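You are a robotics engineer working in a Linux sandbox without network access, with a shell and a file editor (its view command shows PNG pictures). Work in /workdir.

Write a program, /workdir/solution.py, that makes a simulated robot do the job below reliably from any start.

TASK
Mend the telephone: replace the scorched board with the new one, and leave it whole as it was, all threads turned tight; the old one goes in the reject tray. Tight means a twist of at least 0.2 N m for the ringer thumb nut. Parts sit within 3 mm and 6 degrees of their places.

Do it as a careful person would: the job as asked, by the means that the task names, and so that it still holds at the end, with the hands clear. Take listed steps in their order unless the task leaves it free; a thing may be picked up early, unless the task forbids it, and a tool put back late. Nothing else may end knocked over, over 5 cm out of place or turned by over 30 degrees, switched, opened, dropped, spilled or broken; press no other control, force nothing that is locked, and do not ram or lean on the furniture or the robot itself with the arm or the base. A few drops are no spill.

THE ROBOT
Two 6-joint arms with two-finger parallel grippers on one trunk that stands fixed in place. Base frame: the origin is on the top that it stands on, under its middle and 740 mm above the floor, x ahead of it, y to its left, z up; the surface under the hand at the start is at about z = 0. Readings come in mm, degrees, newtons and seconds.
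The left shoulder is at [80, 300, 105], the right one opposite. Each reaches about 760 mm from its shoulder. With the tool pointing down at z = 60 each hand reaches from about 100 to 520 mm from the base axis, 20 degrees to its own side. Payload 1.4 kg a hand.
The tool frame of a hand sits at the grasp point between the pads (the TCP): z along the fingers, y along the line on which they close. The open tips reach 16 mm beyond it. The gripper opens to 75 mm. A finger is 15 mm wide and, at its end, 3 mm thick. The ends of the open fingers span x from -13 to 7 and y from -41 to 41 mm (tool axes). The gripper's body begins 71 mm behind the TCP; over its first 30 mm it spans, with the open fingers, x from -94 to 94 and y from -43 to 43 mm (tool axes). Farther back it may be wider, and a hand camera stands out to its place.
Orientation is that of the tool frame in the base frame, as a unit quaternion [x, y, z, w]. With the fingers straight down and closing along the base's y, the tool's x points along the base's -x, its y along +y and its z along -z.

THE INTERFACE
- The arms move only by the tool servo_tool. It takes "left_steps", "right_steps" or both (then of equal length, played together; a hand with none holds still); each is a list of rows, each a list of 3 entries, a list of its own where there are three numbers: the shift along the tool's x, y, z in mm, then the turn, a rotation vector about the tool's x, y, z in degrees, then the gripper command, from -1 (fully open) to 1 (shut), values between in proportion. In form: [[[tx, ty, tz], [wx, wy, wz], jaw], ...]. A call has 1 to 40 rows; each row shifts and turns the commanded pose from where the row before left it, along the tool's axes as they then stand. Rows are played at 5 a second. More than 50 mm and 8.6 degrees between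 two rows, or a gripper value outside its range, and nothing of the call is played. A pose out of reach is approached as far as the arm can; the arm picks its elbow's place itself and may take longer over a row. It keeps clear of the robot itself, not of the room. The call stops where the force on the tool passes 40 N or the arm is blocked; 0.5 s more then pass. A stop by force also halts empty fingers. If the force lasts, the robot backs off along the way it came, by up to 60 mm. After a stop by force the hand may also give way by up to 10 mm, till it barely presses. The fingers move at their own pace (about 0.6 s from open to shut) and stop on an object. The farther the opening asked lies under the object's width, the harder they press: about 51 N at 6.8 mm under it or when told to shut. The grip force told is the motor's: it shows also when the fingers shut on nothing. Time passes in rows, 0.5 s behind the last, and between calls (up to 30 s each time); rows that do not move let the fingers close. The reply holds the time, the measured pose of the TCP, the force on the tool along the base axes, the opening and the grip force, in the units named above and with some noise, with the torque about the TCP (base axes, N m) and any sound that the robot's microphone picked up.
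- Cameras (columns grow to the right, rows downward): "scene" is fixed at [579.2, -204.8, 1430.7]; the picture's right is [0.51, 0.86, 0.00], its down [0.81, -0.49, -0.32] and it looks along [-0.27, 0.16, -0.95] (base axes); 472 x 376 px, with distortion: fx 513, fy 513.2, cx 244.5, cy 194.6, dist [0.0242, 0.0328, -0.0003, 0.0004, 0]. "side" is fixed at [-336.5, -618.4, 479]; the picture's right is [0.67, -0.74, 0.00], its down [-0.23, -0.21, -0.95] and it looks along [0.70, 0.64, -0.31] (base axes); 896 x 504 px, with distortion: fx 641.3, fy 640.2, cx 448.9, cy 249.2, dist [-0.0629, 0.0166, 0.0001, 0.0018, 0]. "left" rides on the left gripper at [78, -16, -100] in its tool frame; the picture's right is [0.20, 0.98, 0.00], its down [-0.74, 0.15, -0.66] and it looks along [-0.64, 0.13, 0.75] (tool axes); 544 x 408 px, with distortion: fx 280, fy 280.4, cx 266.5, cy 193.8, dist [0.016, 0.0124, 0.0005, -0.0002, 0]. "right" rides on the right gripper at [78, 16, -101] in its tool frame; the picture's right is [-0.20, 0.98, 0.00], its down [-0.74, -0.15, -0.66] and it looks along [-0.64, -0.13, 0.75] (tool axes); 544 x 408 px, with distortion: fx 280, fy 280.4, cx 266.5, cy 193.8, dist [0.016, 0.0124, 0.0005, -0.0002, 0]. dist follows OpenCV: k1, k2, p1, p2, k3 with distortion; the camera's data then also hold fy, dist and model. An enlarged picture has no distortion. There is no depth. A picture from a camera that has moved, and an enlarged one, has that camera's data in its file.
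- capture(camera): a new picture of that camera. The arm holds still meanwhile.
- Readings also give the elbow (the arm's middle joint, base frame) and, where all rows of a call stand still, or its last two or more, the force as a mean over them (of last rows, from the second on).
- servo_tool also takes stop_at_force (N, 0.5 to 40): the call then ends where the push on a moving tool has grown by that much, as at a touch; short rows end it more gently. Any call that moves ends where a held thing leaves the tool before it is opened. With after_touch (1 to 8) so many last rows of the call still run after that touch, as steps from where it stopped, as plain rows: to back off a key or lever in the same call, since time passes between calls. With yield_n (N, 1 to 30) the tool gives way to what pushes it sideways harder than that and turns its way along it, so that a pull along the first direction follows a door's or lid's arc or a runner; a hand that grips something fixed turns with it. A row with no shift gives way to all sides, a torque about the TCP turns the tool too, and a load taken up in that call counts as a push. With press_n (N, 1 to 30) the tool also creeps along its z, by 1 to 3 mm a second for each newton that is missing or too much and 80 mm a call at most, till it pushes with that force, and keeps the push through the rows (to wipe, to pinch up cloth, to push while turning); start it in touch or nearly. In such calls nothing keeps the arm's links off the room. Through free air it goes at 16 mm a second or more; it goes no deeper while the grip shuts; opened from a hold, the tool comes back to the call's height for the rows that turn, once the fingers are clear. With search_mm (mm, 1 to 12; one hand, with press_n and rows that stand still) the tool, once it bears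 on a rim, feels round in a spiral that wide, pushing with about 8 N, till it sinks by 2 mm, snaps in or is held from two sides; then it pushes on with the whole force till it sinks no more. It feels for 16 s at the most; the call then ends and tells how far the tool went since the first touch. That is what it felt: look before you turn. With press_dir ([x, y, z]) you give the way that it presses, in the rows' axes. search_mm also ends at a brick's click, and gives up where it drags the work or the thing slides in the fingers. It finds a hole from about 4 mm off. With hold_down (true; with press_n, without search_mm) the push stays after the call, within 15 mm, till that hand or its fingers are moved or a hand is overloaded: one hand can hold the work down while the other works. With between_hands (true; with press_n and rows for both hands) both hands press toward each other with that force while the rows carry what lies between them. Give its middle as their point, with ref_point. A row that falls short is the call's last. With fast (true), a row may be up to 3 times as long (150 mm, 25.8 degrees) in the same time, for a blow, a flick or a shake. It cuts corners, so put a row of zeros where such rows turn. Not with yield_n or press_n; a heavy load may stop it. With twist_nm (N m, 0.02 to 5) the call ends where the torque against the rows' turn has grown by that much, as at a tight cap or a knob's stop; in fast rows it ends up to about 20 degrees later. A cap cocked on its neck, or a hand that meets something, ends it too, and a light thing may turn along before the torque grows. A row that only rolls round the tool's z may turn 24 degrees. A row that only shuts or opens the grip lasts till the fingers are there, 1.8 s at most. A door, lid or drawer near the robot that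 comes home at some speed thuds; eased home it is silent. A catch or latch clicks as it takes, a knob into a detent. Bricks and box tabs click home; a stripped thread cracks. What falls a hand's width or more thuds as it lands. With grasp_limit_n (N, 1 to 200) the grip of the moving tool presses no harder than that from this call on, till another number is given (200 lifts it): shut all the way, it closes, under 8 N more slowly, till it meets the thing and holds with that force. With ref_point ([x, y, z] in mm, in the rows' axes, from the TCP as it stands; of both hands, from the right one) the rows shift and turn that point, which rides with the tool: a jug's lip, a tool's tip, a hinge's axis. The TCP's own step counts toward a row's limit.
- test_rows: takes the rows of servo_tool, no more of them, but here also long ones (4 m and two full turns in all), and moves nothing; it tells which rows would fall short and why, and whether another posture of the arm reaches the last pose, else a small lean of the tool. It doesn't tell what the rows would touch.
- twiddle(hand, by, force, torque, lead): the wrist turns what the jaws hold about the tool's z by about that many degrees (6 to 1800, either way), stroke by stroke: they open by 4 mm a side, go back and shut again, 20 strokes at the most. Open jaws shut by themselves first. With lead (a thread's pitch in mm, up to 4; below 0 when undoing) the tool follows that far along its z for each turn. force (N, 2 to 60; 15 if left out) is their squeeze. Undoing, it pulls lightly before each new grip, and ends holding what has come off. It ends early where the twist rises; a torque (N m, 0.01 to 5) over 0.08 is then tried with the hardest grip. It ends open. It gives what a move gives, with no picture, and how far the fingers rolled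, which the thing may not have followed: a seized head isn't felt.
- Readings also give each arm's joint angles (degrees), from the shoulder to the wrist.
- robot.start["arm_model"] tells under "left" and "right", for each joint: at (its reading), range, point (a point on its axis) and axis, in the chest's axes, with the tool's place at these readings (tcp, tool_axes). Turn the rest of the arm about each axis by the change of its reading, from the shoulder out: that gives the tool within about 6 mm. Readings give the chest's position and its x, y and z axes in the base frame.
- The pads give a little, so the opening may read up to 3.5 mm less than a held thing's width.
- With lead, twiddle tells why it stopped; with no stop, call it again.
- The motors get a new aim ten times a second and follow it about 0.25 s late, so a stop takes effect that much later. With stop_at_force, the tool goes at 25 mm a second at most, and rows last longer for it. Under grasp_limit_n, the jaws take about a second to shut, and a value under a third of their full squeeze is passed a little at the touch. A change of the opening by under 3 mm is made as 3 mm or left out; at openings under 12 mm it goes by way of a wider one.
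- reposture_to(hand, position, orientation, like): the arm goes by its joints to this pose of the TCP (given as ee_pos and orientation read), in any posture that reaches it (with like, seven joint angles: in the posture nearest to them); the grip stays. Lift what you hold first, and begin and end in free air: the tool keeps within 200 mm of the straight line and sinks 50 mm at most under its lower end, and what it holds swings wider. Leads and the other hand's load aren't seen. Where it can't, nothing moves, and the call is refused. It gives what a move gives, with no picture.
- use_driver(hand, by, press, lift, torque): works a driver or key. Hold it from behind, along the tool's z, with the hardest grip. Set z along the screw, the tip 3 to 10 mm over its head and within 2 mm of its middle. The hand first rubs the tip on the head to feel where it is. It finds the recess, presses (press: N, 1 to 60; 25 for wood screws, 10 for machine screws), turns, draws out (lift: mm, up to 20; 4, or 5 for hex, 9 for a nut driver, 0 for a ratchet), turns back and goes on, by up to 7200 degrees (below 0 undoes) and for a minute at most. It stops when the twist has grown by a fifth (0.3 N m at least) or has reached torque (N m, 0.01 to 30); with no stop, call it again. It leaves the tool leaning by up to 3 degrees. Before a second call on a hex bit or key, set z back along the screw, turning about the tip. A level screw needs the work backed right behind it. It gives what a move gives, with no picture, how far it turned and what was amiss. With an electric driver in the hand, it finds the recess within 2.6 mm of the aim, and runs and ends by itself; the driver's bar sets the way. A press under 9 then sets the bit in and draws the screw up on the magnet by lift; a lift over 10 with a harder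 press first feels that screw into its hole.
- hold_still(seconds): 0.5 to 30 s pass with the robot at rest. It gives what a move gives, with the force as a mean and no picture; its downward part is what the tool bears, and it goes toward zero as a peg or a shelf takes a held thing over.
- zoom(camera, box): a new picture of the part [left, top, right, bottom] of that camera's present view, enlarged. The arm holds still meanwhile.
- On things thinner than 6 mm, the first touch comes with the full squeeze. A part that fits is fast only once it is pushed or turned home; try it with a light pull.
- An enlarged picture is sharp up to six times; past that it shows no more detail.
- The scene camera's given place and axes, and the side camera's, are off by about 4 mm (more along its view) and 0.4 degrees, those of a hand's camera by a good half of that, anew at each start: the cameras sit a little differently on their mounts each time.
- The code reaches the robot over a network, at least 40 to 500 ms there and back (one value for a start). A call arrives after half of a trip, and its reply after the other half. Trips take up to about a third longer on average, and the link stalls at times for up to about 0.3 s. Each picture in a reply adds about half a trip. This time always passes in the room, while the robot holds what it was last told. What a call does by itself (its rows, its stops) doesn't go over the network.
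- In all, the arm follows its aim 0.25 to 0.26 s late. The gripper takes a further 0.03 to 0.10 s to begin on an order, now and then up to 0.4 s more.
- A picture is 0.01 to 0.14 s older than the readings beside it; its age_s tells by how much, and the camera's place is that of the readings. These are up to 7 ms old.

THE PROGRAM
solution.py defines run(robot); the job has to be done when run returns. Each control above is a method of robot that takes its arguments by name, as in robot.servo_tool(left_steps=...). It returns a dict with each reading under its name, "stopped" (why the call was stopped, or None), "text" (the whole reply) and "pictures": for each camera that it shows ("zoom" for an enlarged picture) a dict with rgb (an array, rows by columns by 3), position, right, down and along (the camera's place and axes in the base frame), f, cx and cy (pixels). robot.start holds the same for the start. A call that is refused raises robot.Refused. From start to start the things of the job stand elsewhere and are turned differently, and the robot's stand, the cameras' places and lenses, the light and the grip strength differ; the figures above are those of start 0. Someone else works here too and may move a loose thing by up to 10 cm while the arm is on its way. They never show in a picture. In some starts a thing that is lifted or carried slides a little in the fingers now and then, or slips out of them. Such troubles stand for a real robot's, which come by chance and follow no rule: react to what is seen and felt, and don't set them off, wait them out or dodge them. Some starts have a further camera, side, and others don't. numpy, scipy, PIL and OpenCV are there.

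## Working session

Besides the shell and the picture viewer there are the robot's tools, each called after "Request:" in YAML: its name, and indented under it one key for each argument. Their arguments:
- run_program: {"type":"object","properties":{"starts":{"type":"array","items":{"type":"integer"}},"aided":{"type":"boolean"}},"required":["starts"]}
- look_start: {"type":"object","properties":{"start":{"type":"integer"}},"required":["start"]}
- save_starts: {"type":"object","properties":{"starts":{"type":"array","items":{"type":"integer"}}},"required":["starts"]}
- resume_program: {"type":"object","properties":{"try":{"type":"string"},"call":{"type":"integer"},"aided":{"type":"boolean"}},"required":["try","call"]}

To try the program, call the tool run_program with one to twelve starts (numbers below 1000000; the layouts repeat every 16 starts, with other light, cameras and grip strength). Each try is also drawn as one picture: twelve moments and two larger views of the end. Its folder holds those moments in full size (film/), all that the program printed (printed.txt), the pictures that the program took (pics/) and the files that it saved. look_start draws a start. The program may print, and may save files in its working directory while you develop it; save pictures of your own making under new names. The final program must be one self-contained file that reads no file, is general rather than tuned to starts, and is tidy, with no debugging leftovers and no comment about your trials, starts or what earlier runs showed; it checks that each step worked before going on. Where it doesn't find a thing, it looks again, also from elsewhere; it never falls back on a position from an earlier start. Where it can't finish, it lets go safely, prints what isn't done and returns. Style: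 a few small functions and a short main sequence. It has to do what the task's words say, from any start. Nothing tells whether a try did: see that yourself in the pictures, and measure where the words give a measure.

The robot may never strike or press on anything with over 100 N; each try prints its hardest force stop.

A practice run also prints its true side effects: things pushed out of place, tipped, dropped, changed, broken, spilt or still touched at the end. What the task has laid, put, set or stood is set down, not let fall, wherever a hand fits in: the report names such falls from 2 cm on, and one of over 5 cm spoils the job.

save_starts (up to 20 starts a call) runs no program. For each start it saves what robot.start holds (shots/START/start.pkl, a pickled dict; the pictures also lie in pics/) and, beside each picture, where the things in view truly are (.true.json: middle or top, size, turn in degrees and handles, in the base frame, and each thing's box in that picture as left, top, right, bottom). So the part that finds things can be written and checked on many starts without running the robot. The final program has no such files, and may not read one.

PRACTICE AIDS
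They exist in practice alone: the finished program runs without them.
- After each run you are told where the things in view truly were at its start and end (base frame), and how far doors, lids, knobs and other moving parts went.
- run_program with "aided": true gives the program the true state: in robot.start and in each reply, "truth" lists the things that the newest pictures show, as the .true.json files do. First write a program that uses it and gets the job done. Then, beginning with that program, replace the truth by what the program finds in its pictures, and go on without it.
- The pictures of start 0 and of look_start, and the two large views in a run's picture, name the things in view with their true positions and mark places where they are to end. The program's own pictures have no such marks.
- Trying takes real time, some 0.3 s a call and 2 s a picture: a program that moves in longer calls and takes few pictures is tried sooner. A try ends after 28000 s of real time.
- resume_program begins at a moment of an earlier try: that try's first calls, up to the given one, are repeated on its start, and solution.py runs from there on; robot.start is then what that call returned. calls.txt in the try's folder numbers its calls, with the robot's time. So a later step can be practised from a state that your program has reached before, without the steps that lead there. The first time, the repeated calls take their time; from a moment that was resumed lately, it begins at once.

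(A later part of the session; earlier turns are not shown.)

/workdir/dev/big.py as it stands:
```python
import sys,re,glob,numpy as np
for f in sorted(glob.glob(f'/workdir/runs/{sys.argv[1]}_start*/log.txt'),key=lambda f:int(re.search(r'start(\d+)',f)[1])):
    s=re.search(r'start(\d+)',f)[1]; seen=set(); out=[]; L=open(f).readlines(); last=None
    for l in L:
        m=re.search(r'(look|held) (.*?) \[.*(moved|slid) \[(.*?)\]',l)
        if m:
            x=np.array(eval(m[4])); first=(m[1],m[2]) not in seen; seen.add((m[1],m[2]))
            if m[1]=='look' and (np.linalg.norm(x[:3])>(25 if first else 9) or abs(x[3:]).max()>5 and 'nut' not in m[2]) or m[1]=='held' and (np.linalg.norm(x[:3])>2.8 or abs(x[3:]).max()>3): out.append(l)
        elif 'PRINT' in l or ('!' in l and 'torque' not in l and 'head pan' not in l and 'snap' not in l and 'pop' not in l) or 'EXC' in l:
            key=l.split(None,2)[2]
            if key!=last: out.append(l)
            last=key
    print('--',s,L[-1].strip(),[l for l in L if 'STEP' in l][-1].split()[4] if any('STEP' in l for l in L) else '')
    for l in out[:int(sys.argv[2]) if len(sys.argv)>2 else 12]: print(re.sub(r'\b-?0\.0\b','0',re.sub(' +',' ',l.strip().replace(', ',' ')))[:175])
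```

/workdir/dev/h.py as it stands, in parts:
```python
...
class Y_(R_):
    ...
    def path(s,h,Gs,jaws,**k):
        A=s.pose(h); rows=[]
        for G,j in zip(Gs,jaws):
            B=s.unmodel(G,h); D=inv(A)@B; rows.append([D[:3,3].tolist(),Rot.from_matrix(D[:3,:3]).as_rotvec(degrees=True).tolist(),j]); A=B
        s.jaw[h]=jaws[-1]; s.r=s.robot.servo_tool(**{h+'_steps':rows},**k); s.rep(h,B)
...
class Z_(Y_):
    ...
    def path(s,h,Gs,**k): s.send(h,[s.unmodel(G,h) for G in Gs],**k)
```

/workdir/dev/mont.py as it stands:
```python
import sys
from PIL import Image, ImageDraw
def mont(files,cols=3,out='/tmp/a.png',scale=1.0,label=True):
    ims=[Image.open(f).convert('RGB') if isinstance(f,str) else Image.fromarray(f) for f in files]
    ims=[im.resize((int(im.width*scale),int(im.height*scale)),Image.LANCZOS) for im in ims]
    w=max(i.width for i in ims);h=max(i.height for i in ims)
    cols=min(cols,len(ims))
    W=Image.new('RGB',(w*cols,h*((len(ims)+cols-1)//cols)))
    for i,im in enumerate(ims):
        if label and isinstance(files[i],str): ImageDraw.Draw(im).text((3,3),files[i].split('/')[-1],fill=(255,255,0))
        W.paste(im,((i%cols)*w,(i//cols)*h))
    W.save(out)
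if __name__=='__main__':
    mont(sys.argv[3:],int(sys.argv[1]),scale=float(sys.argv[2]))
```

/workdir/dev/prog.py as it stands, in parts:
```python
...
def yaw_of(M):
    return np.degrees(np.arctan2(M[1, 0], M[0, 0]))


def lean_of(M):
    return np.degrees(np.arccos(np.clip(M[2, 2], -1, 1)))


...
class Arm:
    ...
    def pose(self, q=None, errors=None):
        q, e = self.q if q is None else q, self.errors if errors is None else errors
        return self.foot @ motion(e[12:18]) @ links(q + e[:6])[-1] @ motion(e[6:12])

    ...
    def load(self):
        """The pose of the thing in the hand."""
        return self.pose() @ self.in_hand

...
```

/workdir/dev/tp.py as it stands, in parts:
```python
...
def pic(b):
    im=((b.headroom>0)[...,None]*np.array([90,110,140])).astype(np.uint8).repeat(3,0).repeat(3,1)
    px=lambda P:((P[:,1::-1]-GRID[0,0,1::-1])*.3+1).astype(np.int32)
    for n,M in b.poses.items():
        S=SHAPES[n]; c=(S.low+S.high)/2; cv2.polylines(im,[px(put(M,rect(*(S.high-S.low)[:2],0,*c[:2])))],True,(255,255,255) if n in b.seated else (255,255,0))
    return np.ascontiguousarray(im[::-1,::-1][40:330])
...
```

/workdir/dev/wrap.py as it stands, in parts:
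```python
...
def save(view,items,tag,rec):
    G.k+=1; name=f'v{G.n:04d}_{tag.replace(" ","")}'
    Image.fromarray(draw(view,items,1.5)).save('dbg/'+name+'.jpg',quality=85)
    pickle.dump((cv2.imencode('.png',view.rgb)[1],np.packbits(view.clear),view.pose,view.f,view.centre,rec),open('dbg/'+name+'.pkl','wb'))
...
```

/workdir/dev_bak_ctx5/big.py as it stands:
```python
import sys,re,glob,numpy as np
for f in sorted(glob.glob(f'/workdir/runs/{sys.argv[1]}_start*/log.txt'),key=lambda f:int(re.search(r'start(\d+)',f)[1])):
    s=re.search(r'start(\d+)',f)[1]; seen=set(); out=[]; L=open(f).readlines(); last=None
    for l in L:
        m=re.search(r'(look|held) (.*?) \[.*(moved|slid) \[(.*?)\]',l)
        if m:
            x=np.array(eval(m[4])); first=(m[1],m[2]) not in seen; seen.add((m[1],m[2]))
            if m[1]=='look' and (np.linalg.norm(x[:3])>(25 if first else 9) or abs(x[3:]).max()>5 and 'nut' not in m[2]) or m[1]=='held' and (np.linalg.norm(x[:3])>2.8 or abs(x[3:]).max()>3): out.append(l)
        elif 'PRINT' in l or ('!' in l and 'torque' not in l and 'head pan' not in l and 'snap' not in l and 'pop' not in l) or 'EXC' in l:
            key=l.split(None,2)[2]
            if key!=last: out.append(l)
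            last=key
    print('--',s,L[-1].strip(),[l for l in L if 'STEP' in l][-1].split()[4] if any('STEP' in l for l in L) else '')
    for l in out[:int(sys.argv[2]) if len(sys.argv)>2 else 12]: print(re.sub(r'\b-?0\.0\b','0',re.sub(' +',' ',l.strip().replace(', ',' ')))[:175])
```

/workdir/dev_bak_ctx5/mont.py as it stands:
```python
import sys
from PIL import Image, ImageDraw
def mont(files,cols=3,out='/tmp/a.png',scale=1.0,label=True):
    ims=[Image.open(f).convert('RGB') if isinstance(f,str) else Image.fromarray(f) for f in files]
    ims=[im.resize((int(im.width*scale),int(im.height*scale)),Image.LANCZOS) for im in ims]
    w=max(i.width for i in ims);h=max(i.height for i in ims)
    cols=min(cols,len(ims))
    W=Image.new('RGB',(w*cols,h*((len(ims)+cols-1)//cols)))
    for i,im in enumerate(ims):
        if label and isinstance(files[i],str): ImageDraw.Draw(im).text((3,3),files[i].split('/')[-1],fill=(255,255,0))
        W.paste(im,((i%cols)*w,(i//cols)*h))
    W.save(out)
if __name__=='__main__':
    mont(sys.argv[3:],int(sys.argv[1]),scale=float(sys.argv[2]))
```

Request:
run_program:
  starts: [49,50,54,58,60,61,62,63,64,65,66,67]
  aided: true

```text
start 49: the program ran to its end; ended at 2137 s after 1159 calls; force stops 0; side effects: none; picture: runs/045_start49/film.png
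truly, at the start (base frame, mm): telephone base middle [264.0, -190.0, 16.0], turned -58.0 degrees; new board middle [330.0, 234.0, 20.0], turned -95.0 degrees; telephone keypad middle [221.0, -216.0, 41.0], turned -58.0 degrees; telephone handset middle [308.0, -163.0, 95.0], turned -58.0 degrees; telephone housing middle [264.0, -190.0, 62.0], turned -58.0 degrees; reject tray top [295.0, -450.0, 4.0], turned -90.0 degrees; antistatic pad middle [330.0, 234.0, 4.0], turned -98.0 degrees; leaflet middle [520.0, -111.0, 133.0], turned -87.0 degrees; reject tray middle [295.0, -450.0, 16.0], turned -90.0 degrees; closure cover middle [315.0, -705.0, 22.0], turned 0.0 degrees
truly, at the end (base frame, mm): telephone base middle [263.0, -191.0, 16.0], turned -58.0 degrees; new board middle [266.0, -188.0, 30.0], turned -58.0 degrees; bell ringer middle [315.0, -159.0, 31.0], turned -57.0 degrees; telephone keypad middle [222.0, -218.0, 41.0], turned -58.0 degrees; telephone handset middle [306.0, -162.0, 95.0], turned -58.0 degrees; ringer thumb nut middle [289.0, -113.0, 40.0], turned 97.0 degrees; ringer thumb nut middle [344.0, -201.0, 40.0], turned -82.0 degrees; telephone housing middle [263.0, -191.0, 62.0], turned -58.0 degrees; scorched board middle [293.0, -446.0, 16.0], turned -90.0 degrees; reject tray top [294.0, -450.0, 4.0], turned -90.0 degrees; antistatic pad middle [330.0, 234.0, 4.0], turned -98.0 degrees; reject tray middle [294.0, -450.0, 16.0], turned -90.0 degrees; leaflet middle [520.0, -111.0, 133.0], turned -87.0 degrees
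right nut: the right nut doesn't find its stud
housing: the base is not to be seen
handset: the handset is not to be seen

start 50: the program ran to its end; ended at 1469 s after 568 calls; force stops 0; side effects: none; picture: runs/045_start50/film.png
truly, at the start (base frame, mm): telephone base middle [266.0, 94.0, 16.0], turned -58.0 degrees; new board middle [282.0, 376.0, 20.0], turned -98.0 degrees; telephone keypad middle [223.0, 68.0, 41.0], turned -58.0 degrees; telephone handset middle [310.0, 121.0, 95.0], turned -58.0 degrees; telephone housing middle [266.0, 94.0, 62.0], turned -58.0 degrees; scorched board middle [270.0, 97.0, 30.0], turned -58.0 degrees; reject tray top [345.0, -250.0, 4.0], turned -90.0 degrees; reject tray middle [345.0, -250.0, 16.0], turned -90.0 degrees; antistatic pad middle [282.0, 376.0, 4.0], turned -101.0 degrees; closure cover middle [365.0, -505.0, 22.0], turned 0.0 degrees; leaflet middle [614.0, 170.0, 133.0], turned -86.0 degrees; cover thumb nut middle [421.0, -640.0, 8.0], turned 90.0 degrees; cover thumb nut middle [359.0, -640.0, 8.0], turned 90.0 degrees; tray thumb nut middle [485.0, -640.0, 8.0], turned 90.0 degrees; cover thumb nut middle [297.0, -640.0, 8.0], turned 90.0 degrees; cover thumb nut middle [235.0, -640.0, 8.0], turned 90.0 degrees
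truly, at the end (base frame, mm): telephone base middle [267.0, 94.0, 16.0], turned -58.0 degrees; new board middle [271.0, 96.0, 30.0], turned -58.0 degrees; bell ringer middle [318.0, 128.0, 32.0], turned -58.0 degrees; telephone keypad middle [149.0, 483.0, 21.0], turned -130.0 degrees; telephone handset middle [316.0, -90.0, 24.0], turned 1.0 degrees; ringer thumb nut middle [186.0, 276.0, 18.0], turned 69.0 degrees; ringer thumb nut middle [345.0, 252.0, 18.0], turned 125.0 degrees; telephone housing middle [95.0, -544.0, 50.0], turned 98.0 degrees; scorched board middle [345.0, -251.0, 16.0], turned -90.0 degrees; reject tray top [345.0, -250.0, 4.0], turned -90.0 degrees; antistatic pad middle [282.0, 375.0, 4.0], turned -101.0 degrees; reject tray middle [345.0, -250.0, 16.0], turned -90.0 degrees; closure cover middle [365.0, -505.0, 22.0], turned 0.0 degrees; cover thumb nut middle [235.0, -640.0, 8.0], turned 90.0 degrees; cover thumb nut middle [297.0, -640.0, 8.0], turned 90.0 degrees; leaflet middle [614.0, 170.0, 133.0], turned -86.0 degrees
left nut: the left nut is not to be seen
left nut: the left nut is not to be seen
left nut: the left nut can't be found
left nut: the left nut can't be found
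left nut: the left nut can't be found
left nut: the left nut is not to be seen
gave up on the left nut; not done: screw on (left nut), screw on (right nut), put back (keypad), snap on (housing), put back (handset)

start 54: the program ran to its end; ended at 2162 s after 1056 calls; force stops 0; side effects: none; picture: runs/045_start54/film.png
truly, at the start (base frame, mm): telephone base middle [315.0, -154.0, 16.0], turned -40.0 degrees; new board middle [254.0, 299.0, 20.0], turned -87.0 degrees; telephone keypad middle [282.0, -192.0, 41.0], turned -40.0 degrees; telephone handset middle [348.0, -114.0, 95.0], turned -40.0 degrees; telephone housing middle [315.0, -154.0, 62.0], turned -40.0 degrees; reject tray top [345.0, -450.0, 4.0], turned -90.0 degrees; antistatic pad middle [254.0, 299.0, 4.0], turned -90.0 degrees; reject tray middle [345.0, -450.0, 16.0], turned -90.0 degrees; leaflet middle [618.0, -45.0, 133.0], turned -86.0 degrees; closure cover middle [365.0, -705.0, 22.0], turned 0.0 degrees
truly, at the end (base frame, mm): telephone base middle [313.0, -156.0, 16.0], turned -39.0 degrees; new board middle [316.0, -152.0, 30.0], turned -39.0 degrees; telephone keypad middle [282.0, -196.0, 41.0], turned -39.0 degrees; telephone handset middle [346.0, -114.0, 95.0], turned -38.0 degrees; telephone housing middle [313.0, -156.0, 62.0], turned -39.0 degrees; scorched board middle [344.0, -448.0, 16.0], turned -91.0 degrees; reject tray top [345.0, -450.0, 4.0], turned -90.0 degrees; antistatic pad middle [254.0, 299.0, 4.0], turned -89.0 degrees; reject tray middle [345.0, -450.0, 16.0], turned -90.0 degrees
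handset: the handset is not to be seen

start 58: the program ran to its end; ended at 1803 s after 924 calls; force stops 0; side effects: none; picture: runs/045_start58/film.png
truly, at the start (base frame, mm): telephone base middle [327.0, -112.0, 16.0], turned -82.0 degrees; new board middle [264.0, 233.0, 20.0], turned -79.0 degrees; telephone keypad middle [278.0, -119.0, 41.0], turned -82.0 degrees; telephone handset middle [379.0, -105.0, 95.0], turned -82.0 degrees; telephone housing middle [327.0, -112.0, 62.0], turned -82.0 degrees; scorched board middle [332.0, -111.0, 30.0], turned -82.0 degrees; reject tray top [345.0, -450.0, 4.0], turned -90.0 degrees; antistatic pad middle [264.0, 233.0, 4.0], turned -82.0 degrees; reject tray middle [345.0, -450.0, 16.0], turned -90.0 degrees; leaflet middle [583.0, -16.0, 133.0], turned -88.0 degrees; closure cover middle [365.0, -705.0, 22.0], turned 0.0 degrees
truly, at the end (base frame, mm): telephone base middle [327.0, -114.0, 16.0], turned -82.0 degrees; new board middle [333.0, -114.0, 30.0], turned -82.0 degrees; bell ringer middle [388.0, -104.0, 31.0], turned -81.0 degrees; telephone keypad middle [277.0, -122.0, 41.0], turned -82.0 degrees; telephone handset middle [237.0, 78.0, 24.0], turned 10.0 degrees; ringer thumb nut middle [382.0, -53.0, 40.0], turned -46.0 degrees; ringer thumb nut middle [397.0, -156.0, 40.0], turned 15.0 degrees; telephone housing middle [632.0, -470.0, 50.0], turned -178.0 degrees; scorched board middle [342.0, -450.0, 16.0], turned 90.0 degrees; reject tray top [345.0, -450.0, 4.0], turned -90.0 degrees; antistatic pad middle [264.0, 233.0, 4.0], turned -82.0 degrees; reject tray middle [345.0, -450.0, 16.0], turned -90.0 degrees
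housing: the housing is not to be seen
housing: there is no room on the table
housing: there is no room on the table
housing: there is no room on the table
housing: there is no room on the table
housing: there is no room on the table
gave up on the housing; not done: snap on (housing), put back (handset)

start 60: the program ran to its end; ended at 1850 s after 929 calls; force stops 0; side effects: none; picture: runs/045_start60/film.png
truly, at the start (base frame, mm): telephone base middle [289.0, -208.0, 16.0], turned -74.0 degrees; new board middle [181.0, 125.0, 20.0], turned -71.0 degrees; telephone keypad middle [241.0, -222.0, 41.0], turned -74.0 degrees; telephone handset middle [339.0, -194.0, 95.0], turned -74.0 degrees; telephone housing middle [289.0, -208.0, 62.0], turned -74.0 degrees; reject tray top [345.0, -450.0, 4.0], turned -90.0 degrees; reject tray middle [345.0, -450.0, 16.0], turned -90.0 degrees; antistatic pad middle [181.0, 125.0, 4.0], turned -74.0 degrees; leaflet middle [582.0, 33.0, 133.0], turned -102.0 degrees; closure cover middle [365.0, -705.0, 22.0], turned 0.0 degrees
truly, at the end (base frame, mm): telephone base middle [289.0, -209.0, 16.0], turned -74.0 degrees; new board middle [294.0, -207.0, 30.0], turned -74.0 degrees; telephone keypad middle [241.0, -224.0, 41.0], turned -74.0 degrees; telephone handset middle [338.0, -196.0, 95.0], turned -75.0 degrees; telephone housing middle [289.0, -209.0, 62.0], turned -75.0 degrees; scorched board middle [342.0, -452.0, 16.0], turned -90.0 degrees; reject tray top [345.0, -450.0, 4.0], turned -90.0 degrees; antistatic pad middle [181.0, 125.0, 4.0], turned -74.0 degrees; reject tray middle [345.0, -450.0, 16.0], turned -90.0 degrees
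new board: the new board lies the other way round

start 61: the program ran to its end; ended at 2323 s after 1326 calls; force stops 0; side effects: none; picture: runs/045_start61/film.png
truly, at the start (base frame, mm): telephone base middle [350.0, 4.0, 16.0], turned -141.0 degrees; new board middle [378.0, 294.0, 20.0], turned -97.0 degrees; telephone keypad middle [318.0, 43.0, 41.0], turned -141.0 degrees; telephone handset middle [383.0, -36.0, 95.0], turned -141.0 degrees; telephone housing middle [350.0, 4.0, 62.0], turned -141.0 degrees; scorched board middle [353.0, 0.0, 30.0], turned -141.0 degrees; reject tray top [345.0, -450.0, 4.0], turned -90.0 degrees; antistatic pad middle [378.0, 294.0, 4.0], turned -100.0 degrees; reject tray middle [345.0, -450.0, 16.0], turned -90.0 degrees; leaflet middle [623.0, -125.0, 133.0], turned -94.0 degrees; closure cover middle [365.0, -705.0, 22.0], turned 0.0 degrees
truly, at the end (base frame, mm): telephone base middle [350.0, 4.0, 16.0], turned -142.0 degrees; new board middle [354.0, 0.0, 30.0], turned -142.0 degrees; bell ringer middle [388.0, -44.0, 31.0], turned -142.0 degrees; telephone keypad middle [320.0, 43.0, 41.0], turned -142.0 degrees; telephone handset middle [381.0, -37.0, 95.0], turned -142.0 degrees; ringer thumb nut middle [430.0, -14.0, 40.0], turned -13.0 degrees; ringer thumb nut middle [348.0, -78.0, 40.0], turned 93.0 degrees; telephone housing middle [350.0, 4.0, 62.0], turned -142.0 degrees; scorched board middle [343.0, -445.0, 16.0], turned -103.0 degrees; reject tray top [345.0, -450.0, 4.0], turned -90.0 degrees; antistatic pad middle [378.0, 294.0, 4.0], turned -100.0 degrees; reject tray middle [345.0, -450.0, 16.0], turned -90.0 degrees; leaflet middle [623.0, -125.0, 133.0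], turned -94.0 degrees
housing: the housing doesn't snap home
handset: the handset is off its seat

start 62: the program ran to its end; ended at 2554 s after 1237 calls; force stops 0; side effects: none; picture: runs/045_start62/film.png
truly, at the start (base frame, mm): telephone base middle [326.0, -52.0, 16.0], turned -115.0 degrees; new board middle [248.0, 221.0, 20.0], turned -85.0 degrees; telephone keypad middle [281.0, -31.0, 41.0], turned -115.0 degrees; telephone handset middle [374.0, -73.0, 95.0], turned -115.0 degrees; telephone housing middle [326.0, -52.0, 62.0], turned -115.0 degrees; reject tray top [295.0, -400.0, 4.0], turned -90.0 degrees; reject tray middle [295.0, -400.0, 16.0], turned -90.0 degrees; antistatic pad middle [248.0, 221.0, 4.0], turned -88.0 degrees; leaflet middle [576.0, -8.0, 133.0], turned -90.0 degrees; closure cover middle [315.0, -655.0, 22.0], turned 0.0 degrees
truly, at the end (base frame, mm): telephone base middle [325.0, -54.0, 16.0], turned -115.0 degrees; new board middle [330.0, -57.0, 30.0], turned -115.0 degrees; bell ringer middle [380.0, -81.0, 31.0], turned -114.0 degrees; telephone keypad middle [279.0, -33.0, 41.0], turned -115.0 degrees; telephone handset middle [370.0, -77.0, 95.0], turned -115.0 degrees; ringer thumb nut middle [404.0, -34.0, 40.0], turned 92.0 degrees; ringer thumb nut middle [360.0, -128.0, 40.0], turned 28.0 degrees; telephone housing middle [325.0, -54.0, 62.0], turned -115.0 degrees; scorched board middle [294.0, -399.0, 16.0], turned -90.0 degrees; reject tray top [295.0, -400.0, 4.0], turned -90.0 degrees; antistatic pad middle [248.0, 221.0, 4.0], turned -88.0 degrees; reject tray middle [295.0, -400.0, 16.0], turned -90.0 degrees; closure cover middle [315.0, -655.0, 22.0],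 turned 0.0 degrees
handset: the handset doesn't go onto its seat

start 63: the program ran to its end; ended at 2291 s after 996 calls; force stops 0; side effects: none; picture: runs/045_start63/film.png
truly, at the start (base frame, mm): telephone base middle [187.0, 91.0, 16.0], turned -98.0 degrees; new board middle [219.0, 440.0, 20.0], turned -95.0 degrees; telephone keypad middle [137.0, 97.0, 41.0], turned -98.0 degrees; telephone handset middle [239.0, 84.0, 95.0], turned -98.0 degrees; telephone housing middle [187.0, 91.0, 62.0], turned -98.0 degrees; scorched board middle [192.0, 90.0, 30.0], turned -98.0 degrees; reject tray top [345.0, -150.0, 4.0], turned -90.0 degrees; leaflet middle [554.0, 292.0, 133.0], turned -104.0 degrees; closure cover middle [365.0, -405.0, 22.0], turned 0.0 degrees; reject tray middle [345.0, -150.0, 16.0], turned -90.0 degrees; antistatic pad middle [219.0, 439.0, 4.0], turned -98.0 degrees; cover thumb nut middle [421.0, -540.0, 8.0], turned 90.0 degrees; tray thumb nut middle [485.0, -540.0, 8.0], turned 90.0 degrees; cover thumb nut middle [297.0, -540.0, 8.0], turned 90.0 degrees; cover thumb nut middle [235.0, -540.0, 8.0], turned 90.0 degrees
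truly, at the end (base frame, mm): telephone base middle [186.0, 92.0, 16.0], turned -96.0 degrees; new board middle [192.0, 91.0, 30.0], turned -97.0 degrees; telephone keypad middle [137.0, 97.0, 41.0], turned -97.0 degrees; telephone handset middle [237.0, 86.0, 95.0], turned -96.0 degrees; telephone housing middle [186.0, 92.0, 62.0], turned -96.0 degrees; scorched board middle [341.0, -150.0, 16.0], turned -90.0 degrees; reject tray top [345.0, -150.0, 4.0], turned -90.0 degrees; antistatic pad middle [219.0, 440.0, 4.0], turned -98.0 degrees; closure cover middle [365.0, -405.0, 22.0], turned 0.0 degrees; reject tray middle [345.0, -150.0, 16.0], turned -90.0 degrees; cover thumb nut middle [235.0, -540.0, 8.0], turned 90.0 degrees; cover thumb nut middle [297.0, -540.0, 8.0], turned 90.0 degrees; leaflet middle [554.0, 292.0, 133.0], turned -104.0 degrees; cover thumb nut middle [359.0, -540.0, 8.0], turned 90.0 degrees; cover thumb nut middle [421.0, -540.0, 8.0], turned 90.0 degrees; tray thumb nut middle [485.0, -540.0, 8.0], turned 90.0 degrees
handset: the base is not to be seen
keypad: the fingers met something on the way to the keypad
keypad: the left arm was stopped: stopped in row 7 (left hand): the held thing left the tool; the commanded pose is now the measured one

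start 64: the program ran to its end; ended at 246 s after 103 calls; force stops 0; side effects: none; picture: runs/045_start64/film.png
truly, at the start (base frame, mm): telephone base middle [270.0, 72.0, 16.0], turned -91.0 degrees; new board middle [262.0, 423.0, 20.0], turned -88.0 degrees; telephone keypad middle [220.0, 73.0, 41.0], turned -91.0 degrees; telephone handset middle [322.0, 71.0, 95.0], turned -91.0 degrees; telephone housing middle [270.0, 72.0, 62.0], turned -91.0 degrees; reject tray top [345.0, -250.0, 4.0], turned -90.0 degrees; reject tray middle [345.0, -250.0, 16.0], turned -90.0 degrees; leaflet middle [576.0, 180.0, 133.0], turned -87.0 degrees; antistatic pad middle [262.0, 422.0, 4.0], turned -91.0 degrees; closure cover middle [365.0, -505.0, 22.0], turned 0.0 degrees; cover thumb nut middle [359.0, -640.0, 8.0], turned 90.0 degrees; tray thumb nut middle [485.0, -640.0, 8.0], turned 90.0 degrees; cover thumb nut middle [297.0, -640.0, 8.0], turned 90.0 degrees; cover thumb nut middle [235.0, -640.0, 8.0], turned 90.0 degrees
truly, at the end (base frame, mm): telephone base middle [270.0, 72.0, 16.0], turned -91.0 degrees; new board middle [262.0, 423.0, 20.0], turned -88.0 degrees; bell ringer middle [331.0, 71.0, 31.0], turned -91.0 degrees; telephone keypad middle [220.0, 73.0, 41.0], turned -91.0 degrees; telephone handset middle [308.0, 271.0, 24.0], turned 11.0 degrees; ringer thumb nut middle [334.0, 123.0, 40.0], turned -91.0 degrees; ringer thumb nut middle [331.0, 19.0, 40.0], turned -91.0 degrees; telephone housing middle [533.0, -256.0, 65.0], turned 171.0 degrees; scorched board middle [275.0, 72.0, 30.0], turned -91.0 degrees; reject tray top [342.0, -249.0, 4.0], turned -91.0 degrees; reject tray middle [342.0, -249.0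, 16.0], turned -91.0 degrees; antistatic pad middle [262.0, 422.0, 4.0], turned -91.0 degrees; closure cover middle [365.0, -505.0, 22.0], turned 0.0 degrees; leaflet middle [576.0, 180.0, 133.0], turned -87.0 degrees; cover thumb nut middle [235.0, -640.0, 8.0], turned 90.0 degrees; cover thumb nut middle [297.0, -640.0, 8.0], turned 90.0 degrees
housing: something is in the way of the housing
housing: there is no room on the table
housing: there is no room on the table
housing: there is no room on the table
housing: there is no room on the table
housing: there is no room on the table
gave up on the housing; not done: put aside (housing), put aside (keypad), put aside (left nut), put aside (right nut), put aside (ringer), reject (scorched board), put back (new board), put back (ringer), screw on (left nut), screw on (right nut), put back (keypad), snap on (housing), put back (handset)
housing: there is no room on the table
housing: there is no room on the table
housing: there is no room on the table
housing: there is no room on the table
housing: there is no room on the table
housing: there is no room on the table

start 65: the program ran to its end; ended at 1950 s after 985 calls; force stops 0; side effects: none; picture: runs/045_start65/film.png
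truly, at the start (base frame, mm): telephone base middle [264.0, -190.0, 16.0], turned -58.0 degrees; new board middle [330.0, 234.0, 20.0], turned -95.0 degrees; telephone keypad middle [221.0, -216.0, 41.0], turned -58.0 degrees; telephone handset middle [308.0, -163.0, 95.0], turned -58.0 degrees; telephone housing middle [264.0, -190.0, 62.0], turned -58.0 degrees; reject tray top [295.0, -450.0, 4.0], turned -90.0 degrees; antistatic pad middle [330.0, 234.0, 4.0], turned -98.0 degrees; leaflet middle [520.0, -111.0, 133.0], turned -87.0 degrees; reject tray middle [295.0, -450.0, 16.0], turned -90.0 degrees; closure cover middle [315.0, -705.0, 22.0], turned 0.0 degrees
truly, at the end (base frame, mm): telephone base middle [266.0, -192.0, 16.0], turned -57.0 degrees; new board middle [269.0, -189.0, 30.0], turned -56.0 degrees; telephone keypad middle [223.0, -219.0, 41.0], turned -57.0 degrees; telephone handset middle [309.0, -164.0, 95.0], turned -57.0 degrees; telephone housing middle [266.0, -192.0, 62.0], turned -56.0 degrees; scorched board middle [293.0, -447.0, 16.0], turned -91.0 degrees; reject tray top [295.0, -450.0, 4.0], turned -90.0 degrees; antistatic pad middle [330.0, 234.0, 4.0], turned -98.0 degrees; reject tray middle [295.0, -450.0, 16.0], turned -90.0 degrees; leaflet middle [520.0, -111.0, 133.0], turned -87.0 degrees

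start 66: the program ran to its end; ended at 2216 s after 1066 calls; force stops 0; side effects: none; picture: runs/045_start66/film.png
truly, at the start (base frame, mm): telephone base middle [266.0, 94.0, 16.0], turned -58.0 degrees; new board middle [282.0, 376.0, 20.0], turned -98.0 degrees; telephone keypad middle [223.0, 68.0, 41.0], turned -58.0 degrees; telephone handset middle [310.0, 121.0, 95.0], turned -58.0 degrees; telephone housing middle [266.0, 94.0, 62.0], turned -58.0 degrees; scorched board middle [270.0, 97.0, 30.0], turned -58.0 degrees; reject tray top [345.0, -250.0, 4.0], turned -90.0 degrees; reject tray middle [345.0, -250.0, 16.0], turned -90.0 degrees; antistatic pad middle [282.0, 376.0, 4.0], turned -101.0 degrees; closure cover middle [365.0, -505.0, 22.0], turned 0.0 degrees; leaflet middle [614.0, 170.0, 133.0], turned -86.0 degrees; cover thumb nut middle [359.0, -640.0, 8.0], turned 90.0 degrees; tray thumb nut middle [485.0, -640.0, 8.0], turned 90.0 degrees; cover thumb nut middle [297.0, -640.0, 8.0], turned 90.0 degrees; cover thumb nut middle [235.0, -640.0, 8.0], turned 90.0 degrees
truly, at the end (base frame, mm): telephone base middle [265.0, 96.0, 16.0], turned -58.0 degrees; new board middle [269.0, 99.0, 30.0], turned -58.0 degrees; telephone keypad middle [222.0, 70.0, 41.0], turned -57.0 degrees; telephone handset middle [308.0, 124.0, 95.0], turned -57.0 degrees; telephone housing middle [265.0, 96.0, 62.0], turned -58.0 degrees; scorched board middle [344.0, -248.0, 16.0], turned -89.0 degrees; reject tray top [345.0, -250.0, 4.0], turned -90.0 degrees; antistatic pad middle [282.0, 375.0, 4.0], turned -101.0 degrees; reject tray middle [345.0, -250.0, 16.0], turned -90.0 degrees; closure cover middle [365.0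, -505.0, 22.0], turned 0.0 degrees; cover thumb nut middle [235.0, -640.0, 8.0], turned 90.0 degrees; cover thumb nut middle [297.0, -640.0, 8.0], turned 90.0 degrees; leaflet middle [614.0, 170.0, 133.0], turned -86.0 degrees; cover thumb nut middle [359.0, -640.0, 8.0], turned 90.0 degrees; cover thumb nut middle [421.0, -640.0, 8.0], turned 90.0 degrees
right nut: the right nut is not to be seen

start 67: the program ran to its end; ended at 2419 s after 863 calls; force stops 0; side effects: none; picture: runs/045_start67/film.png
truly, at the start (base frame, mm): telephone base middle [278.0, 29.0, 16.0], turned -73.0 degrees; new board middle [365.0, 269.0, 20.0], turned -95.0 degrees; telephone keypad middle [231.0, 15.0, 41.0], turned -73.0 degrees; telephone handset middle [328.0, 44.0, 95.0], turned -73.0 degrees; telephone housing middle [278.0, 29.0, 62.0], turned -73.0 degrees; reject tray top [345.0, -450.0, 4.0], turned -90.0 degrees; antistatic pad middle [365.0, 269.0, 4.0], turned -98.0 degrees; reject tray middle [345.0, -450.0, 16.0], turned -90.0 degrees; leaflet middle [556.0, -81.0, 133.0], turned -90.0 degrees; closure cover middle [365.0, -705.0, 22.0], turned 0.0 degrees
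truly, at the end (base frame, mm): telephone base middle [279.0, 28.0, 16.0], turned -74.0 degrees; new board middle [285.0, 29.0, 30.0], turned -73.0 degrees; bell ringer middle [339.0, 45.0, 31.0], turned -73.0 degrees; telephone keypad middle [227.0, 182.0, 21.0], turned -62.0 degrees; telephone handset middle [93.0, -525.0, 24.0], turned 43.0 degrees; ringer thumb nut middle [325.0, 96.0, 40.0], turned 66.0 degrees; ringer thumb nut middle [411.0, -602.0, 18.0], turned -12.0 degrees; telephone housing middle [272.0, -207.0, 50.0], turned -95.0 degrees; scorched board middle [345.0, -451.0, 16.0], turned -90.0 degrees; reject tray top [345.0, -450.0, 4.0], turned -90.0 degrees; antistatic pad middle [365.0, 269.0, 4.0], turned -98.0 degrees; reject tray middle [345.0, -450.0, 16.0], turned -90.0 degrees; leaflet middle [556.0, -81.0, 133.0], turned -90.0 degrees
right nut: the right nut is not to be seen
right nut: the right nut can't be found
right nut: the right nut can't be found
right nut: the right nut can't be found
right nut: the right nut can't be found
right nut: the right nut can't be found
gave up on the right nut; not done: screw on (right nut), put back (keypad), snap on (housing), put back (handset)
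```

```bash
cd /workdir; python dev/big.py 045 7 | grep -v "^[0-9]* [0-9]* held" | cut -c1-150 | head -70
```

```text
-- 49 1159  2137  real 2588 cpu 260 MB 204 14
406 862 look new board [0.62] [2.0 7.2] moved [-0.9 9.5 0.1 0 0 0.2] arm [0.5 0.1 0.2] T[-0.1 -6.1 0.1 -0.2] 0
769 1451 PRINT right nut: the right nut doesn't find its stud
959 1820 PRINT housing: the base is not to be seen
971 1865 look base [0.46] [1.6 4.6] moved [-1.3 15.1 -0 -0 -0.1 0.7] arm [0.2 0.3 -0] T[3.6 -5.5 -0 0.1] 0
1002 1909 PRINT handset: the handset is not to be seen
-- 50 568  1468  real 1678 cpu 301 MB 440 10
460 1054 PRINT left nut: the left nut is not to be seen
498 1186 PRINT left nut: the left nut can't be found
564 1459 PRINT left nut: the left nut is not to be seen
564 1459 PRINT gave up on the left nut; not done: screw on (left nut) screw on (right nut) put back (keypad) snap on (housing) put back (handset)
-- 54 1056  2162  real 2532 cpu 231 MB 194 14
906 1944 PRINT handset: the handset is not to be seen
-- 58 924  1803  real 2260 cpu 226 MB 212 13
898 1737 PRINT housing: the housing is not to be seen
912 1769 PRINT housing: there is no room on the table
921 1796 PRINT gave up on the housing; not done: snap on (housing) put back (handset)
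-- 60 929  1850  real 2262 cpu 229 MB 193 14
371 829 PRINT new board: the new board lies the other way round
-- 61 1326  2323  real 2748 cpu 275 MB 192 14
1013 1922 PRINT housing: the housing doesn't snap home
1269 2246 PRINT handset: the handset is off its seat
-- 62 1237  2554  real 3014 cpu 271 MB 193 14
-- 63 996  2291  real 2544 cpu 207 MB 193 14
16 63 PRINT handset: the base is not to be seen
819 1959 PRINT keypad: the fingers met something on the way to the keypad
835 1990 ! stopped in row 7 (left hand): the held thing left the tool; the commanded pose is now the measured one []
835 1990 PRINT keypad: the left arm was stopped: stopped in row 7 (left hand): the held thing left the tool; the commanded pose is now the measured on
-- 64 103   246  real 439 cpu 92 MB 209 2
74 157 PRINT housing: something is in the way of the housing
77 162 PRINT housing: there is no room on the table
86 192 PRINT gave up on the housing; not done: put aside (housing) put aside (keypad) put aside (left nut) put aside (right nut) put aside (ringer) re
87 197 PRINT housing: there is no room on the table
-- 65 985  1950  real 2382 cpu 204 MB 194 14
446 970 look ringer [0.28] [-0 1.8] moved [11.7 -2.4 0 0 0 0.9] arm [0 -0.1 0.1] T[19.4 -1.9 0 1.6] 0
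448 973 look ringer [0.41] [-0 3.7] moved [-13.9 4.4 0 -0 -0 -1.1] arm [0.1 0 0.1] T[5.3 2.2 0 0.5] 0
-- 66 1066  2216  real 2663 cpu 235 MB 193 14
618 1360 PRINT right nut: the right nut is not to be seen
-- 67 863  2419  real 2708 cpu 494 MB 448 11
643 1603 PRINT right nut: the right nut is not to be seen
686 1747 PRINT right nut: the right nut can't be found
859 2396 PRINT gave up on the right nut; not done: screw on (right nut) put back (keypad) snap on (housing) put back (handset)
```

```bash
cd /workdir; cat dev/lg.sh; sh dev/lg.sh 045_start50 455 500 "settle\|jaws" | cut -c1-165 | head -24; echo; grep -n "identify\|look right nut\|LOST" runs/045_start67/log.txt | cut -c1-150 | sed -n 1,12p; ls runs/045_start50/dbg/*ident.jpg runs/045_start50/dbg/*lost*.jpg | head -5;  ls runs/045_start67/dbg/*ident.jpg runs/045_start67/dbg/*lost*.jpg | head -3
```

```text
#!/bin/sh
# lg.sh run from to : brief log
awk -v a=${2:-0} -v b=${3:-99999} '$1+0>=a && $1+0<=b || $1+0==0' /workdir/runs/$1/log.txt | grep -v "head pan" | grep -v "${4:-jaws\|press\|settle}" | sed 's/, / /g; s/  */ /g; s/-0\.0/0/g; s/\b0\.0\b/0/g' | cut -c1-170
 0 0 survey
 455 1048 sights 106 [0 24.2] 24
 456 1048 look left nut [0.6] [3.0 3.0] moved [0.2 -0.1 0 0 0 0.1] arm [0 0 0] T[-3.8 -1.7 0 -166.5] 0
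 458 1051 look left nut [0.58] [2.8 3.1] moved [0.8 -0.8 -0.1 0 0 0.1] arm [0 -0.1 0] T[-4.8 -1.1 -0.1 -166.4] 0
 460 1054 LOST left nut [0.1 13] [0 0]
 460 1054 PRINT left nut: the left nut is not to be seen
 460 1054 back_off
 462 1059 back_off
 463 1061 find_again left nut
 469 1073 identify left nut 3 colour 0.65 edges 0.1 [113.2 299.0 72.6 -43.0 96.7] ('T' [-72.8 23.0 54.6] 69.0 0)
 469 1073 identify left nut 3 colour 0.53 edges 0.14 [114.6 303.2 67.7 -179.0 88.6] ('T' [-71.4 27.2 49.7] 69.0 0)
 477 1106 identify left nut 3 colour 0.24 edges 0.24 [67.5 377.3 55.7 -7.6 58.6] ('T' [-277.5 125.3 37.7] 125.0 0)
 477 1106 identify left nut 3 colour 0.26 edges 0.27 [56.6 380.5 33.3 -55.2 47.3] ('T' [-288.4 128.5 15.3] 125.0 0)
 477 1106 plan_places left nut
 477 1106 spot left nut 35.0 left width 13.4 goal [223.5 231.7 78.0] leans [24.7 6.0]
 477 1106 reach_for left nut left tilt99
 477 1106 train base
 478 1125 sights 82 [7.0 21.9] 19
 479 1125 LOST left nut [0.05 0.05 0.11 0.1] []
 479 1125 PRINT left nut: the left nut is not to be seen
 479 1125 back_off
 481 1129 back_off
 482 1130 find_again left nut
 490 1150 identify left nut 3 colour 0.44 edges 0.14 [88.1 372.7 46.5 18.9 157.9] ('T' [-256.9 120.7 28.5] 125.0 0)

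322: 347   924   look right nut [0.57] [3.1, 3.2] moved [-1.5, -0.2, 0.1, -0.0, -0.0, -0.1] arm [0.3, 0.1, 0.9] T[0.5, -7.3, 0.1, -162.4] 0
589: 639  1597   look right nut [0.6] [3.1, 3.1] moved [0.1, 1.7, -0.0, -0.0, -0.0, 0.1] arm [-0.1, 0.0, 0.0] T[0.9, -8.9, -0.0, -162.4] 0
590: 641  1600   look right nut [0.6] [3.0, 3.1] moved [0.7, 0.4, -0.1, 0.0, -0.0, 0.1] arm [-0.1, -0.1, -0.0] T[0.3, -9.5, -0.1, -162.2] 0
591: 643  1603   LOST right nut [0.07, 13] [-0.0, -0.0]
596: 652  1623   identify left nut 3 colour 0.6 edges 0.24 [316.3, -664.8, 22.5, -85.2, 89.9] ('T', [-94.7, -62.8, 4.5], -12.0, 180)
597: 658  1642   identify left nut 6 colour 0.66 edges 0.13 [335.7, -657.2, 17.2, 165.6, 20.2] ('T', [10.7, -753.2, -22.8], 66.0, 0)
598: 666  1675   identify left nut 3 colour 0.8 edges 0.23 [418.2, -677.3, 12.3, 89.3, 95.0] ('T', [7.2, -75.3, -5.7], -12.0, 180)
599: 672  1693   identify left nut 6 colour 0.7 edges 0.16 [419.4, -673.4, 15.3, 62.9, 76.1] ('T', [8.4, -71.4, -2.7], -12.0, 180)
600: 680  1728   identify left nut 3 colour 0.73 edges 0.21 [306.9, -672.7, 14.2, -84.7, 97.7] ('T', [-104.1, -70.7, -3.8], -12.0, 180)
601: 686  1747   identify left nut 6 colour 0.66 edges 0.21 [309.1, -677.1, 11.3, 94.3, 98.5] ('T', [-101.9, -75.1, -6.7], -12.0, 180)
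606: 695  1781   identify left nut 3 colour 0.76 edges 0.14 [236.5, -674.6, 10.1, -26.4, 115.2] ('T', [-174.5, -72.6, -7.9], -12.0, 180)
607: 701  1803   identify left nut 6 colour 0.72 edges 0.15 [235.0, -672.7, 11.8, 136.5, 99.7] ('T', [-176.0, -70.7, -6.2], -12.0, 180)
runs/045_start50/dbg/v0460_lost_leftnut.jpg
runs/045_start50/dbg/v0469_ident.jpg
runs/045_start50/dbg/v0477_ident.jpg
runs/045_start50/dbg/v0479_lost_leftnut.jpg
runs/045_start50/dbg/v0490_ident.jpg
runs/045_start67/dbg/v0643_lost_rightnut.jpg
runs/045_start67/dbg/v0652_ident.jpg
runs/045_start67/dbg/v0658_ident.jpg
```

```bash
cd /workdir/runs; python - <<'E'
from PIL import Image
fs=['045_start50/dbg/v0469_ident.jpg','045_start67/dbg/v0652_ident.jpg']
ims=[Image.open(f) for f in fs]; l=[Image.open(f).resize((544,408)) for f in ('045_start50/dbg/v0460_lost_leftnut.jpg','045_start67/dbg/v0643_lost_rightnut.jpg')]
W=Image.new('RGB',(544*4,816))
for i in (0,1): W.paste(l[i],(0,408*i)); W.paste(ims[i],(544,408*i))
W.resize((1632,612)).save('/tmp/a.png')
E
```

```text
(no output)
```

View /tmp/a.png

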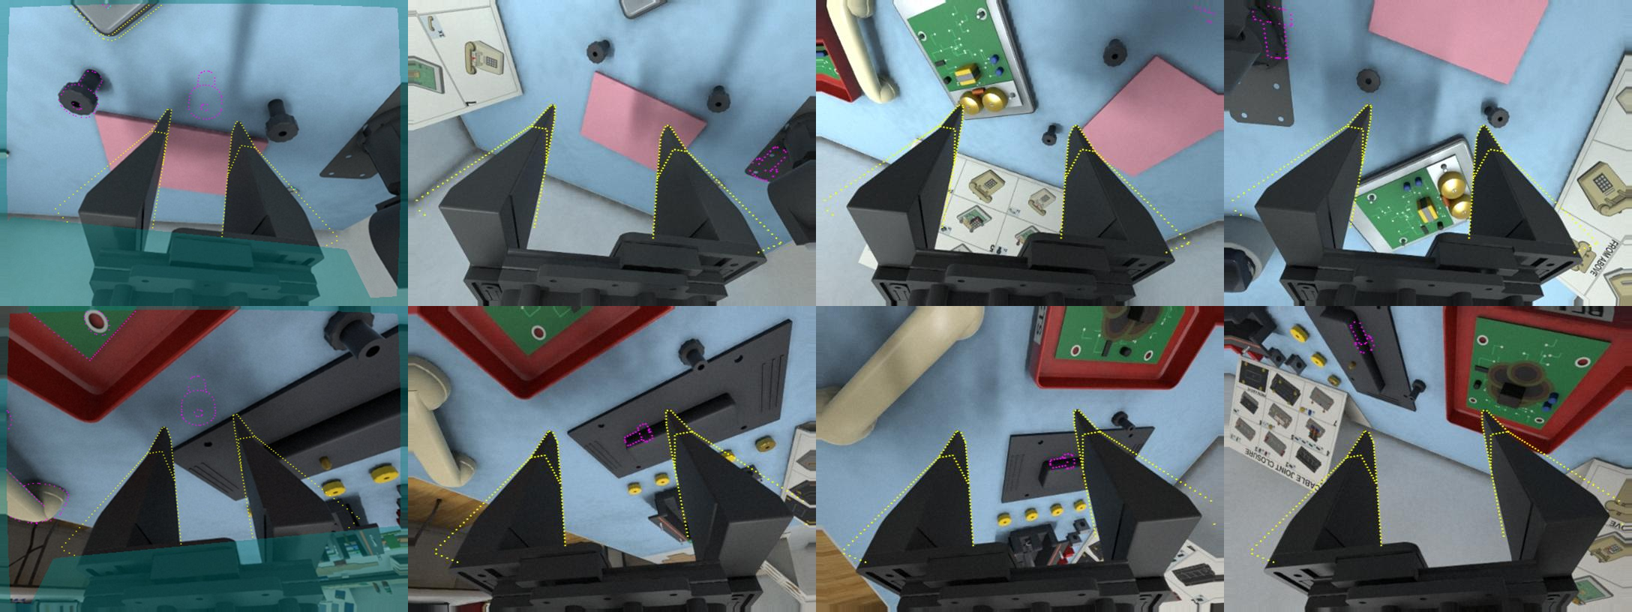

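```bash
cd /workdir; grep "'tray'" runs/045_start64/log.txt | cut -c1-250; sh dev/lg.sh 045_start64 55 77 "settle\|jaws" | cut -c1-150 | tail -14; cat > /tmp/t.py <<'E'
import sys; sys.path.insert(0,'/workdir/dev')
from tp import *
ims=[]
for r,s in (('045_start64',2),('045_start58',7),('045_start67',7),('045_start50',7)):
    b=pickle.load(open(f'/workdir/runs/{r}/state{s}.pkl','rb'))[0]
    if s==2: print({n:np.round([*M[:2,3],yaw_of(M)]) for n,M in b.places.items()}); b.poses.update(b.places); b.seated-=set(b.places)
    ims.append(pic(b))
mont(ims,2)
E
python /tmp/t.py
```

```text
   9    20  {'tray': [349.2, -245.4, 89.8], 'pad': [259.7, 427.7, -88.5], 'new board': [260.5, 428.8, -88.0], 'base': [282.2, 77.4, -90.5], 'leaflet': [585.9, 187.0, -86.7]} [730. 620.]
 60 133 lift
 61 136 ! ['heard: pop']
 64 139 held housing [0.44 0.44] slid [-0.1 -0.1 0.1 -0.1 0 0.1] o 21.6 T[-4.5 11.9 0.7 0] 0
 64 139 carry
 65 147 set_down
 66 147 held housing [0.45 0.44] slid [0.1 0 -0.2 0 0.2 0.1] o 21.6 T[-10.9 -0.4 6.8 -0.3] 2
 66 147 clutter 0
 74 157 touch_down 15.3
 74 157 PRINT housing: something is in the way of the housing
 74 157 back_off
 75 158 back_off
 77 162 plan_places housing
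 77 162 PRINT housing: there is no room on the table
 77 162 back_off
{'housing': array([ 562., -260.,  169.]), 'handset': array([321., 278.,  12.]), 'keypad': array([217., -82.,  -5.]), 'ringer': array([  71., -509.,  172.]), 'left nut': array([106., 486.,  91.]), 'right nut': array([280., 202., 158.])}
```

View /tmp/a.png

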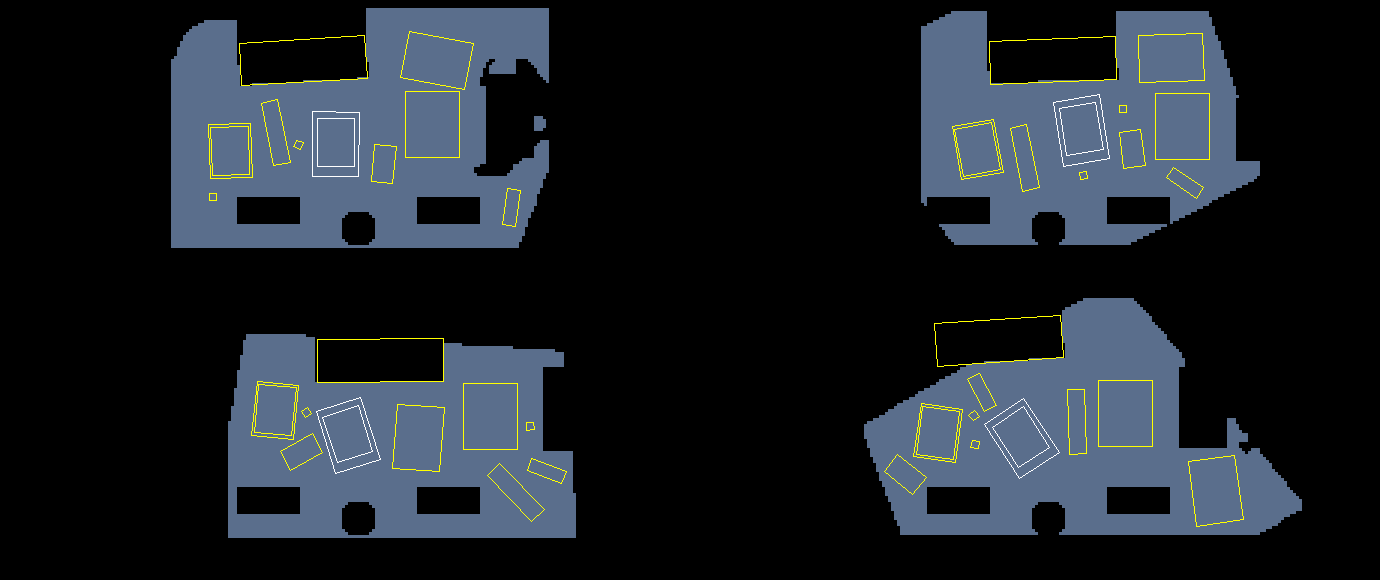

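```bash
cd /workdir; sh dev/lg.sh 045_start64 65 75 "zzz" | cut -c1-150; python - <<'E'
import sys; sys.path.insert(0,'/workdir/dev')
from dv import *
mv=pickle.load(open('/workdir/runs/045_start64/moves.pkl','rb')); b=pickle.load(open('/workdir/runs/045_start64/stateT74.pkl','rb'))[0]; a=b.arms[1]
for m in mv:
    if 65<=m[0]<=76: M=a.pose(m[3])@a.in_hand; print(m[0],np.round(M[:3,3],1),round(lean_of(M),1),np.round(m[3]),np.round(m[2]-m[3],1),np.round(m[4]),np.round(m[10][:3]))
E
ls runs/045_start64/film | tr '\n' ' '; python dev/mont.py 3 0.8 runs/045_start64/dbg/v0066_held_housing.jpg $(ls runs/045_start64/film/* | sed -n 8,9p)
```

```text
 0 0 survey
 65 147 set_down
 66 147 held housing [0.45 0.44] slid [0.1 0 -0.2 0 0.2 0.1] o 21.6 T[-10.9 -0.4 6.8 -0.3] 2
 66 147 clutter 0
 73 155 settle 7 [-5.3 0.4 -1.2 -0.2 -1.7 -0.1]
 74 157 touch_down 15.3
 74 157 PRINT housing: something is in the way of the housing
 74 157 back_off
 75 158 back_off
65 [ 558.8 -255.5   77.8] 1.4 [-2. 38. 47. 72. -0. 10.] [-0.3 -0.4  0.  -0.9  0.1  0.5] [ 3. -0. -0.] [ 3. -0.  7.]
67 [ 561.9 -259.3   33.7] 1.6 [-1. 33. 66. 56. -2. 11.] [-0.   0.9  1.1 -2.3 -0.   0.3] [ 0. -0.  5.] [  5.  -0. -13.]
68 [ 569.7 -261.    22.2] 1.8 [-1. 34. 66. 54. -2. 10.] [-0.2  2.1  1.3 -1.4  0.4  0.1] [-1.  1.  6.] [ -0.  -0. -20.]
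69 [ 571.4 -261.    19.3] 1.9 [-1. 34. 67. 53. -2. 10.] [-0.4  2.4  1.4  0.3  1.1  0.3] [2. 0. 7.] [ -7.   1. -20.]
70 [ 571.  -260.8   17.9] 1.6 [-1. 35. 66. 53. -2. 10.] [-0.4  2.3  1.2  2.4  1.   0.6] [4. 0. 6.] [-12.   2. -20.]
71 [ 569.4 -260.3   18.7] 2.0 [-1. 34. 68. 52. -2. 10.] [-0.2  1.9  1.   3.3  1.2  0.9] [3. 0. 7.] [-12.   2. -20.]
72 [ 568.3 -260.3   17.6] 1.7 [-1. 34. 68. 53. -2. 10.] [-0.2  2.3  0.8  3.1  1.3  1.1] [2. 1. 6.] [-12.   2. -20.]
73 [ 568.3 -260.3   17.6] 1.7 [-1. 34. 68. 53. -2. 10.] [-0.2  2.3  0.8  3.   1.3  1.4] [ 2. -1.  6.] [-12.   3. -20.]
74 [ 570.1 -261.3   15.6] 2.9 [-1. 33. 71. 50. -3. 10.] [-0.3  3.9  2.7  0.7  2.   1.4] [ 0.  1. 14.] [-12.   3. -20.]
75 [ 243.1 -253.   143.1] 4.0 [ -0. -32. 105.  80.  -0.  -0.] [ 0.1  0.2 -0.1  0.1 -0.   0.1] [1. 0. 0.] [0. 0. 0.]
76 [ 571.  -263.2   18.1] 3.2 [-1. 33. 70. 50. -3. 10.] [0.  0.2 0.1 0.  0.3 0.1] [1. 0. 2.] [0. 0. 0.]
00_0s.png 01_13s.png 02_20s.png 03_51s.png 04_78s.png 05_92s.png 06_114s.png 07_129s.png 08_157s.png 09_191s.png 10_215s.png 11_246s.png 
```

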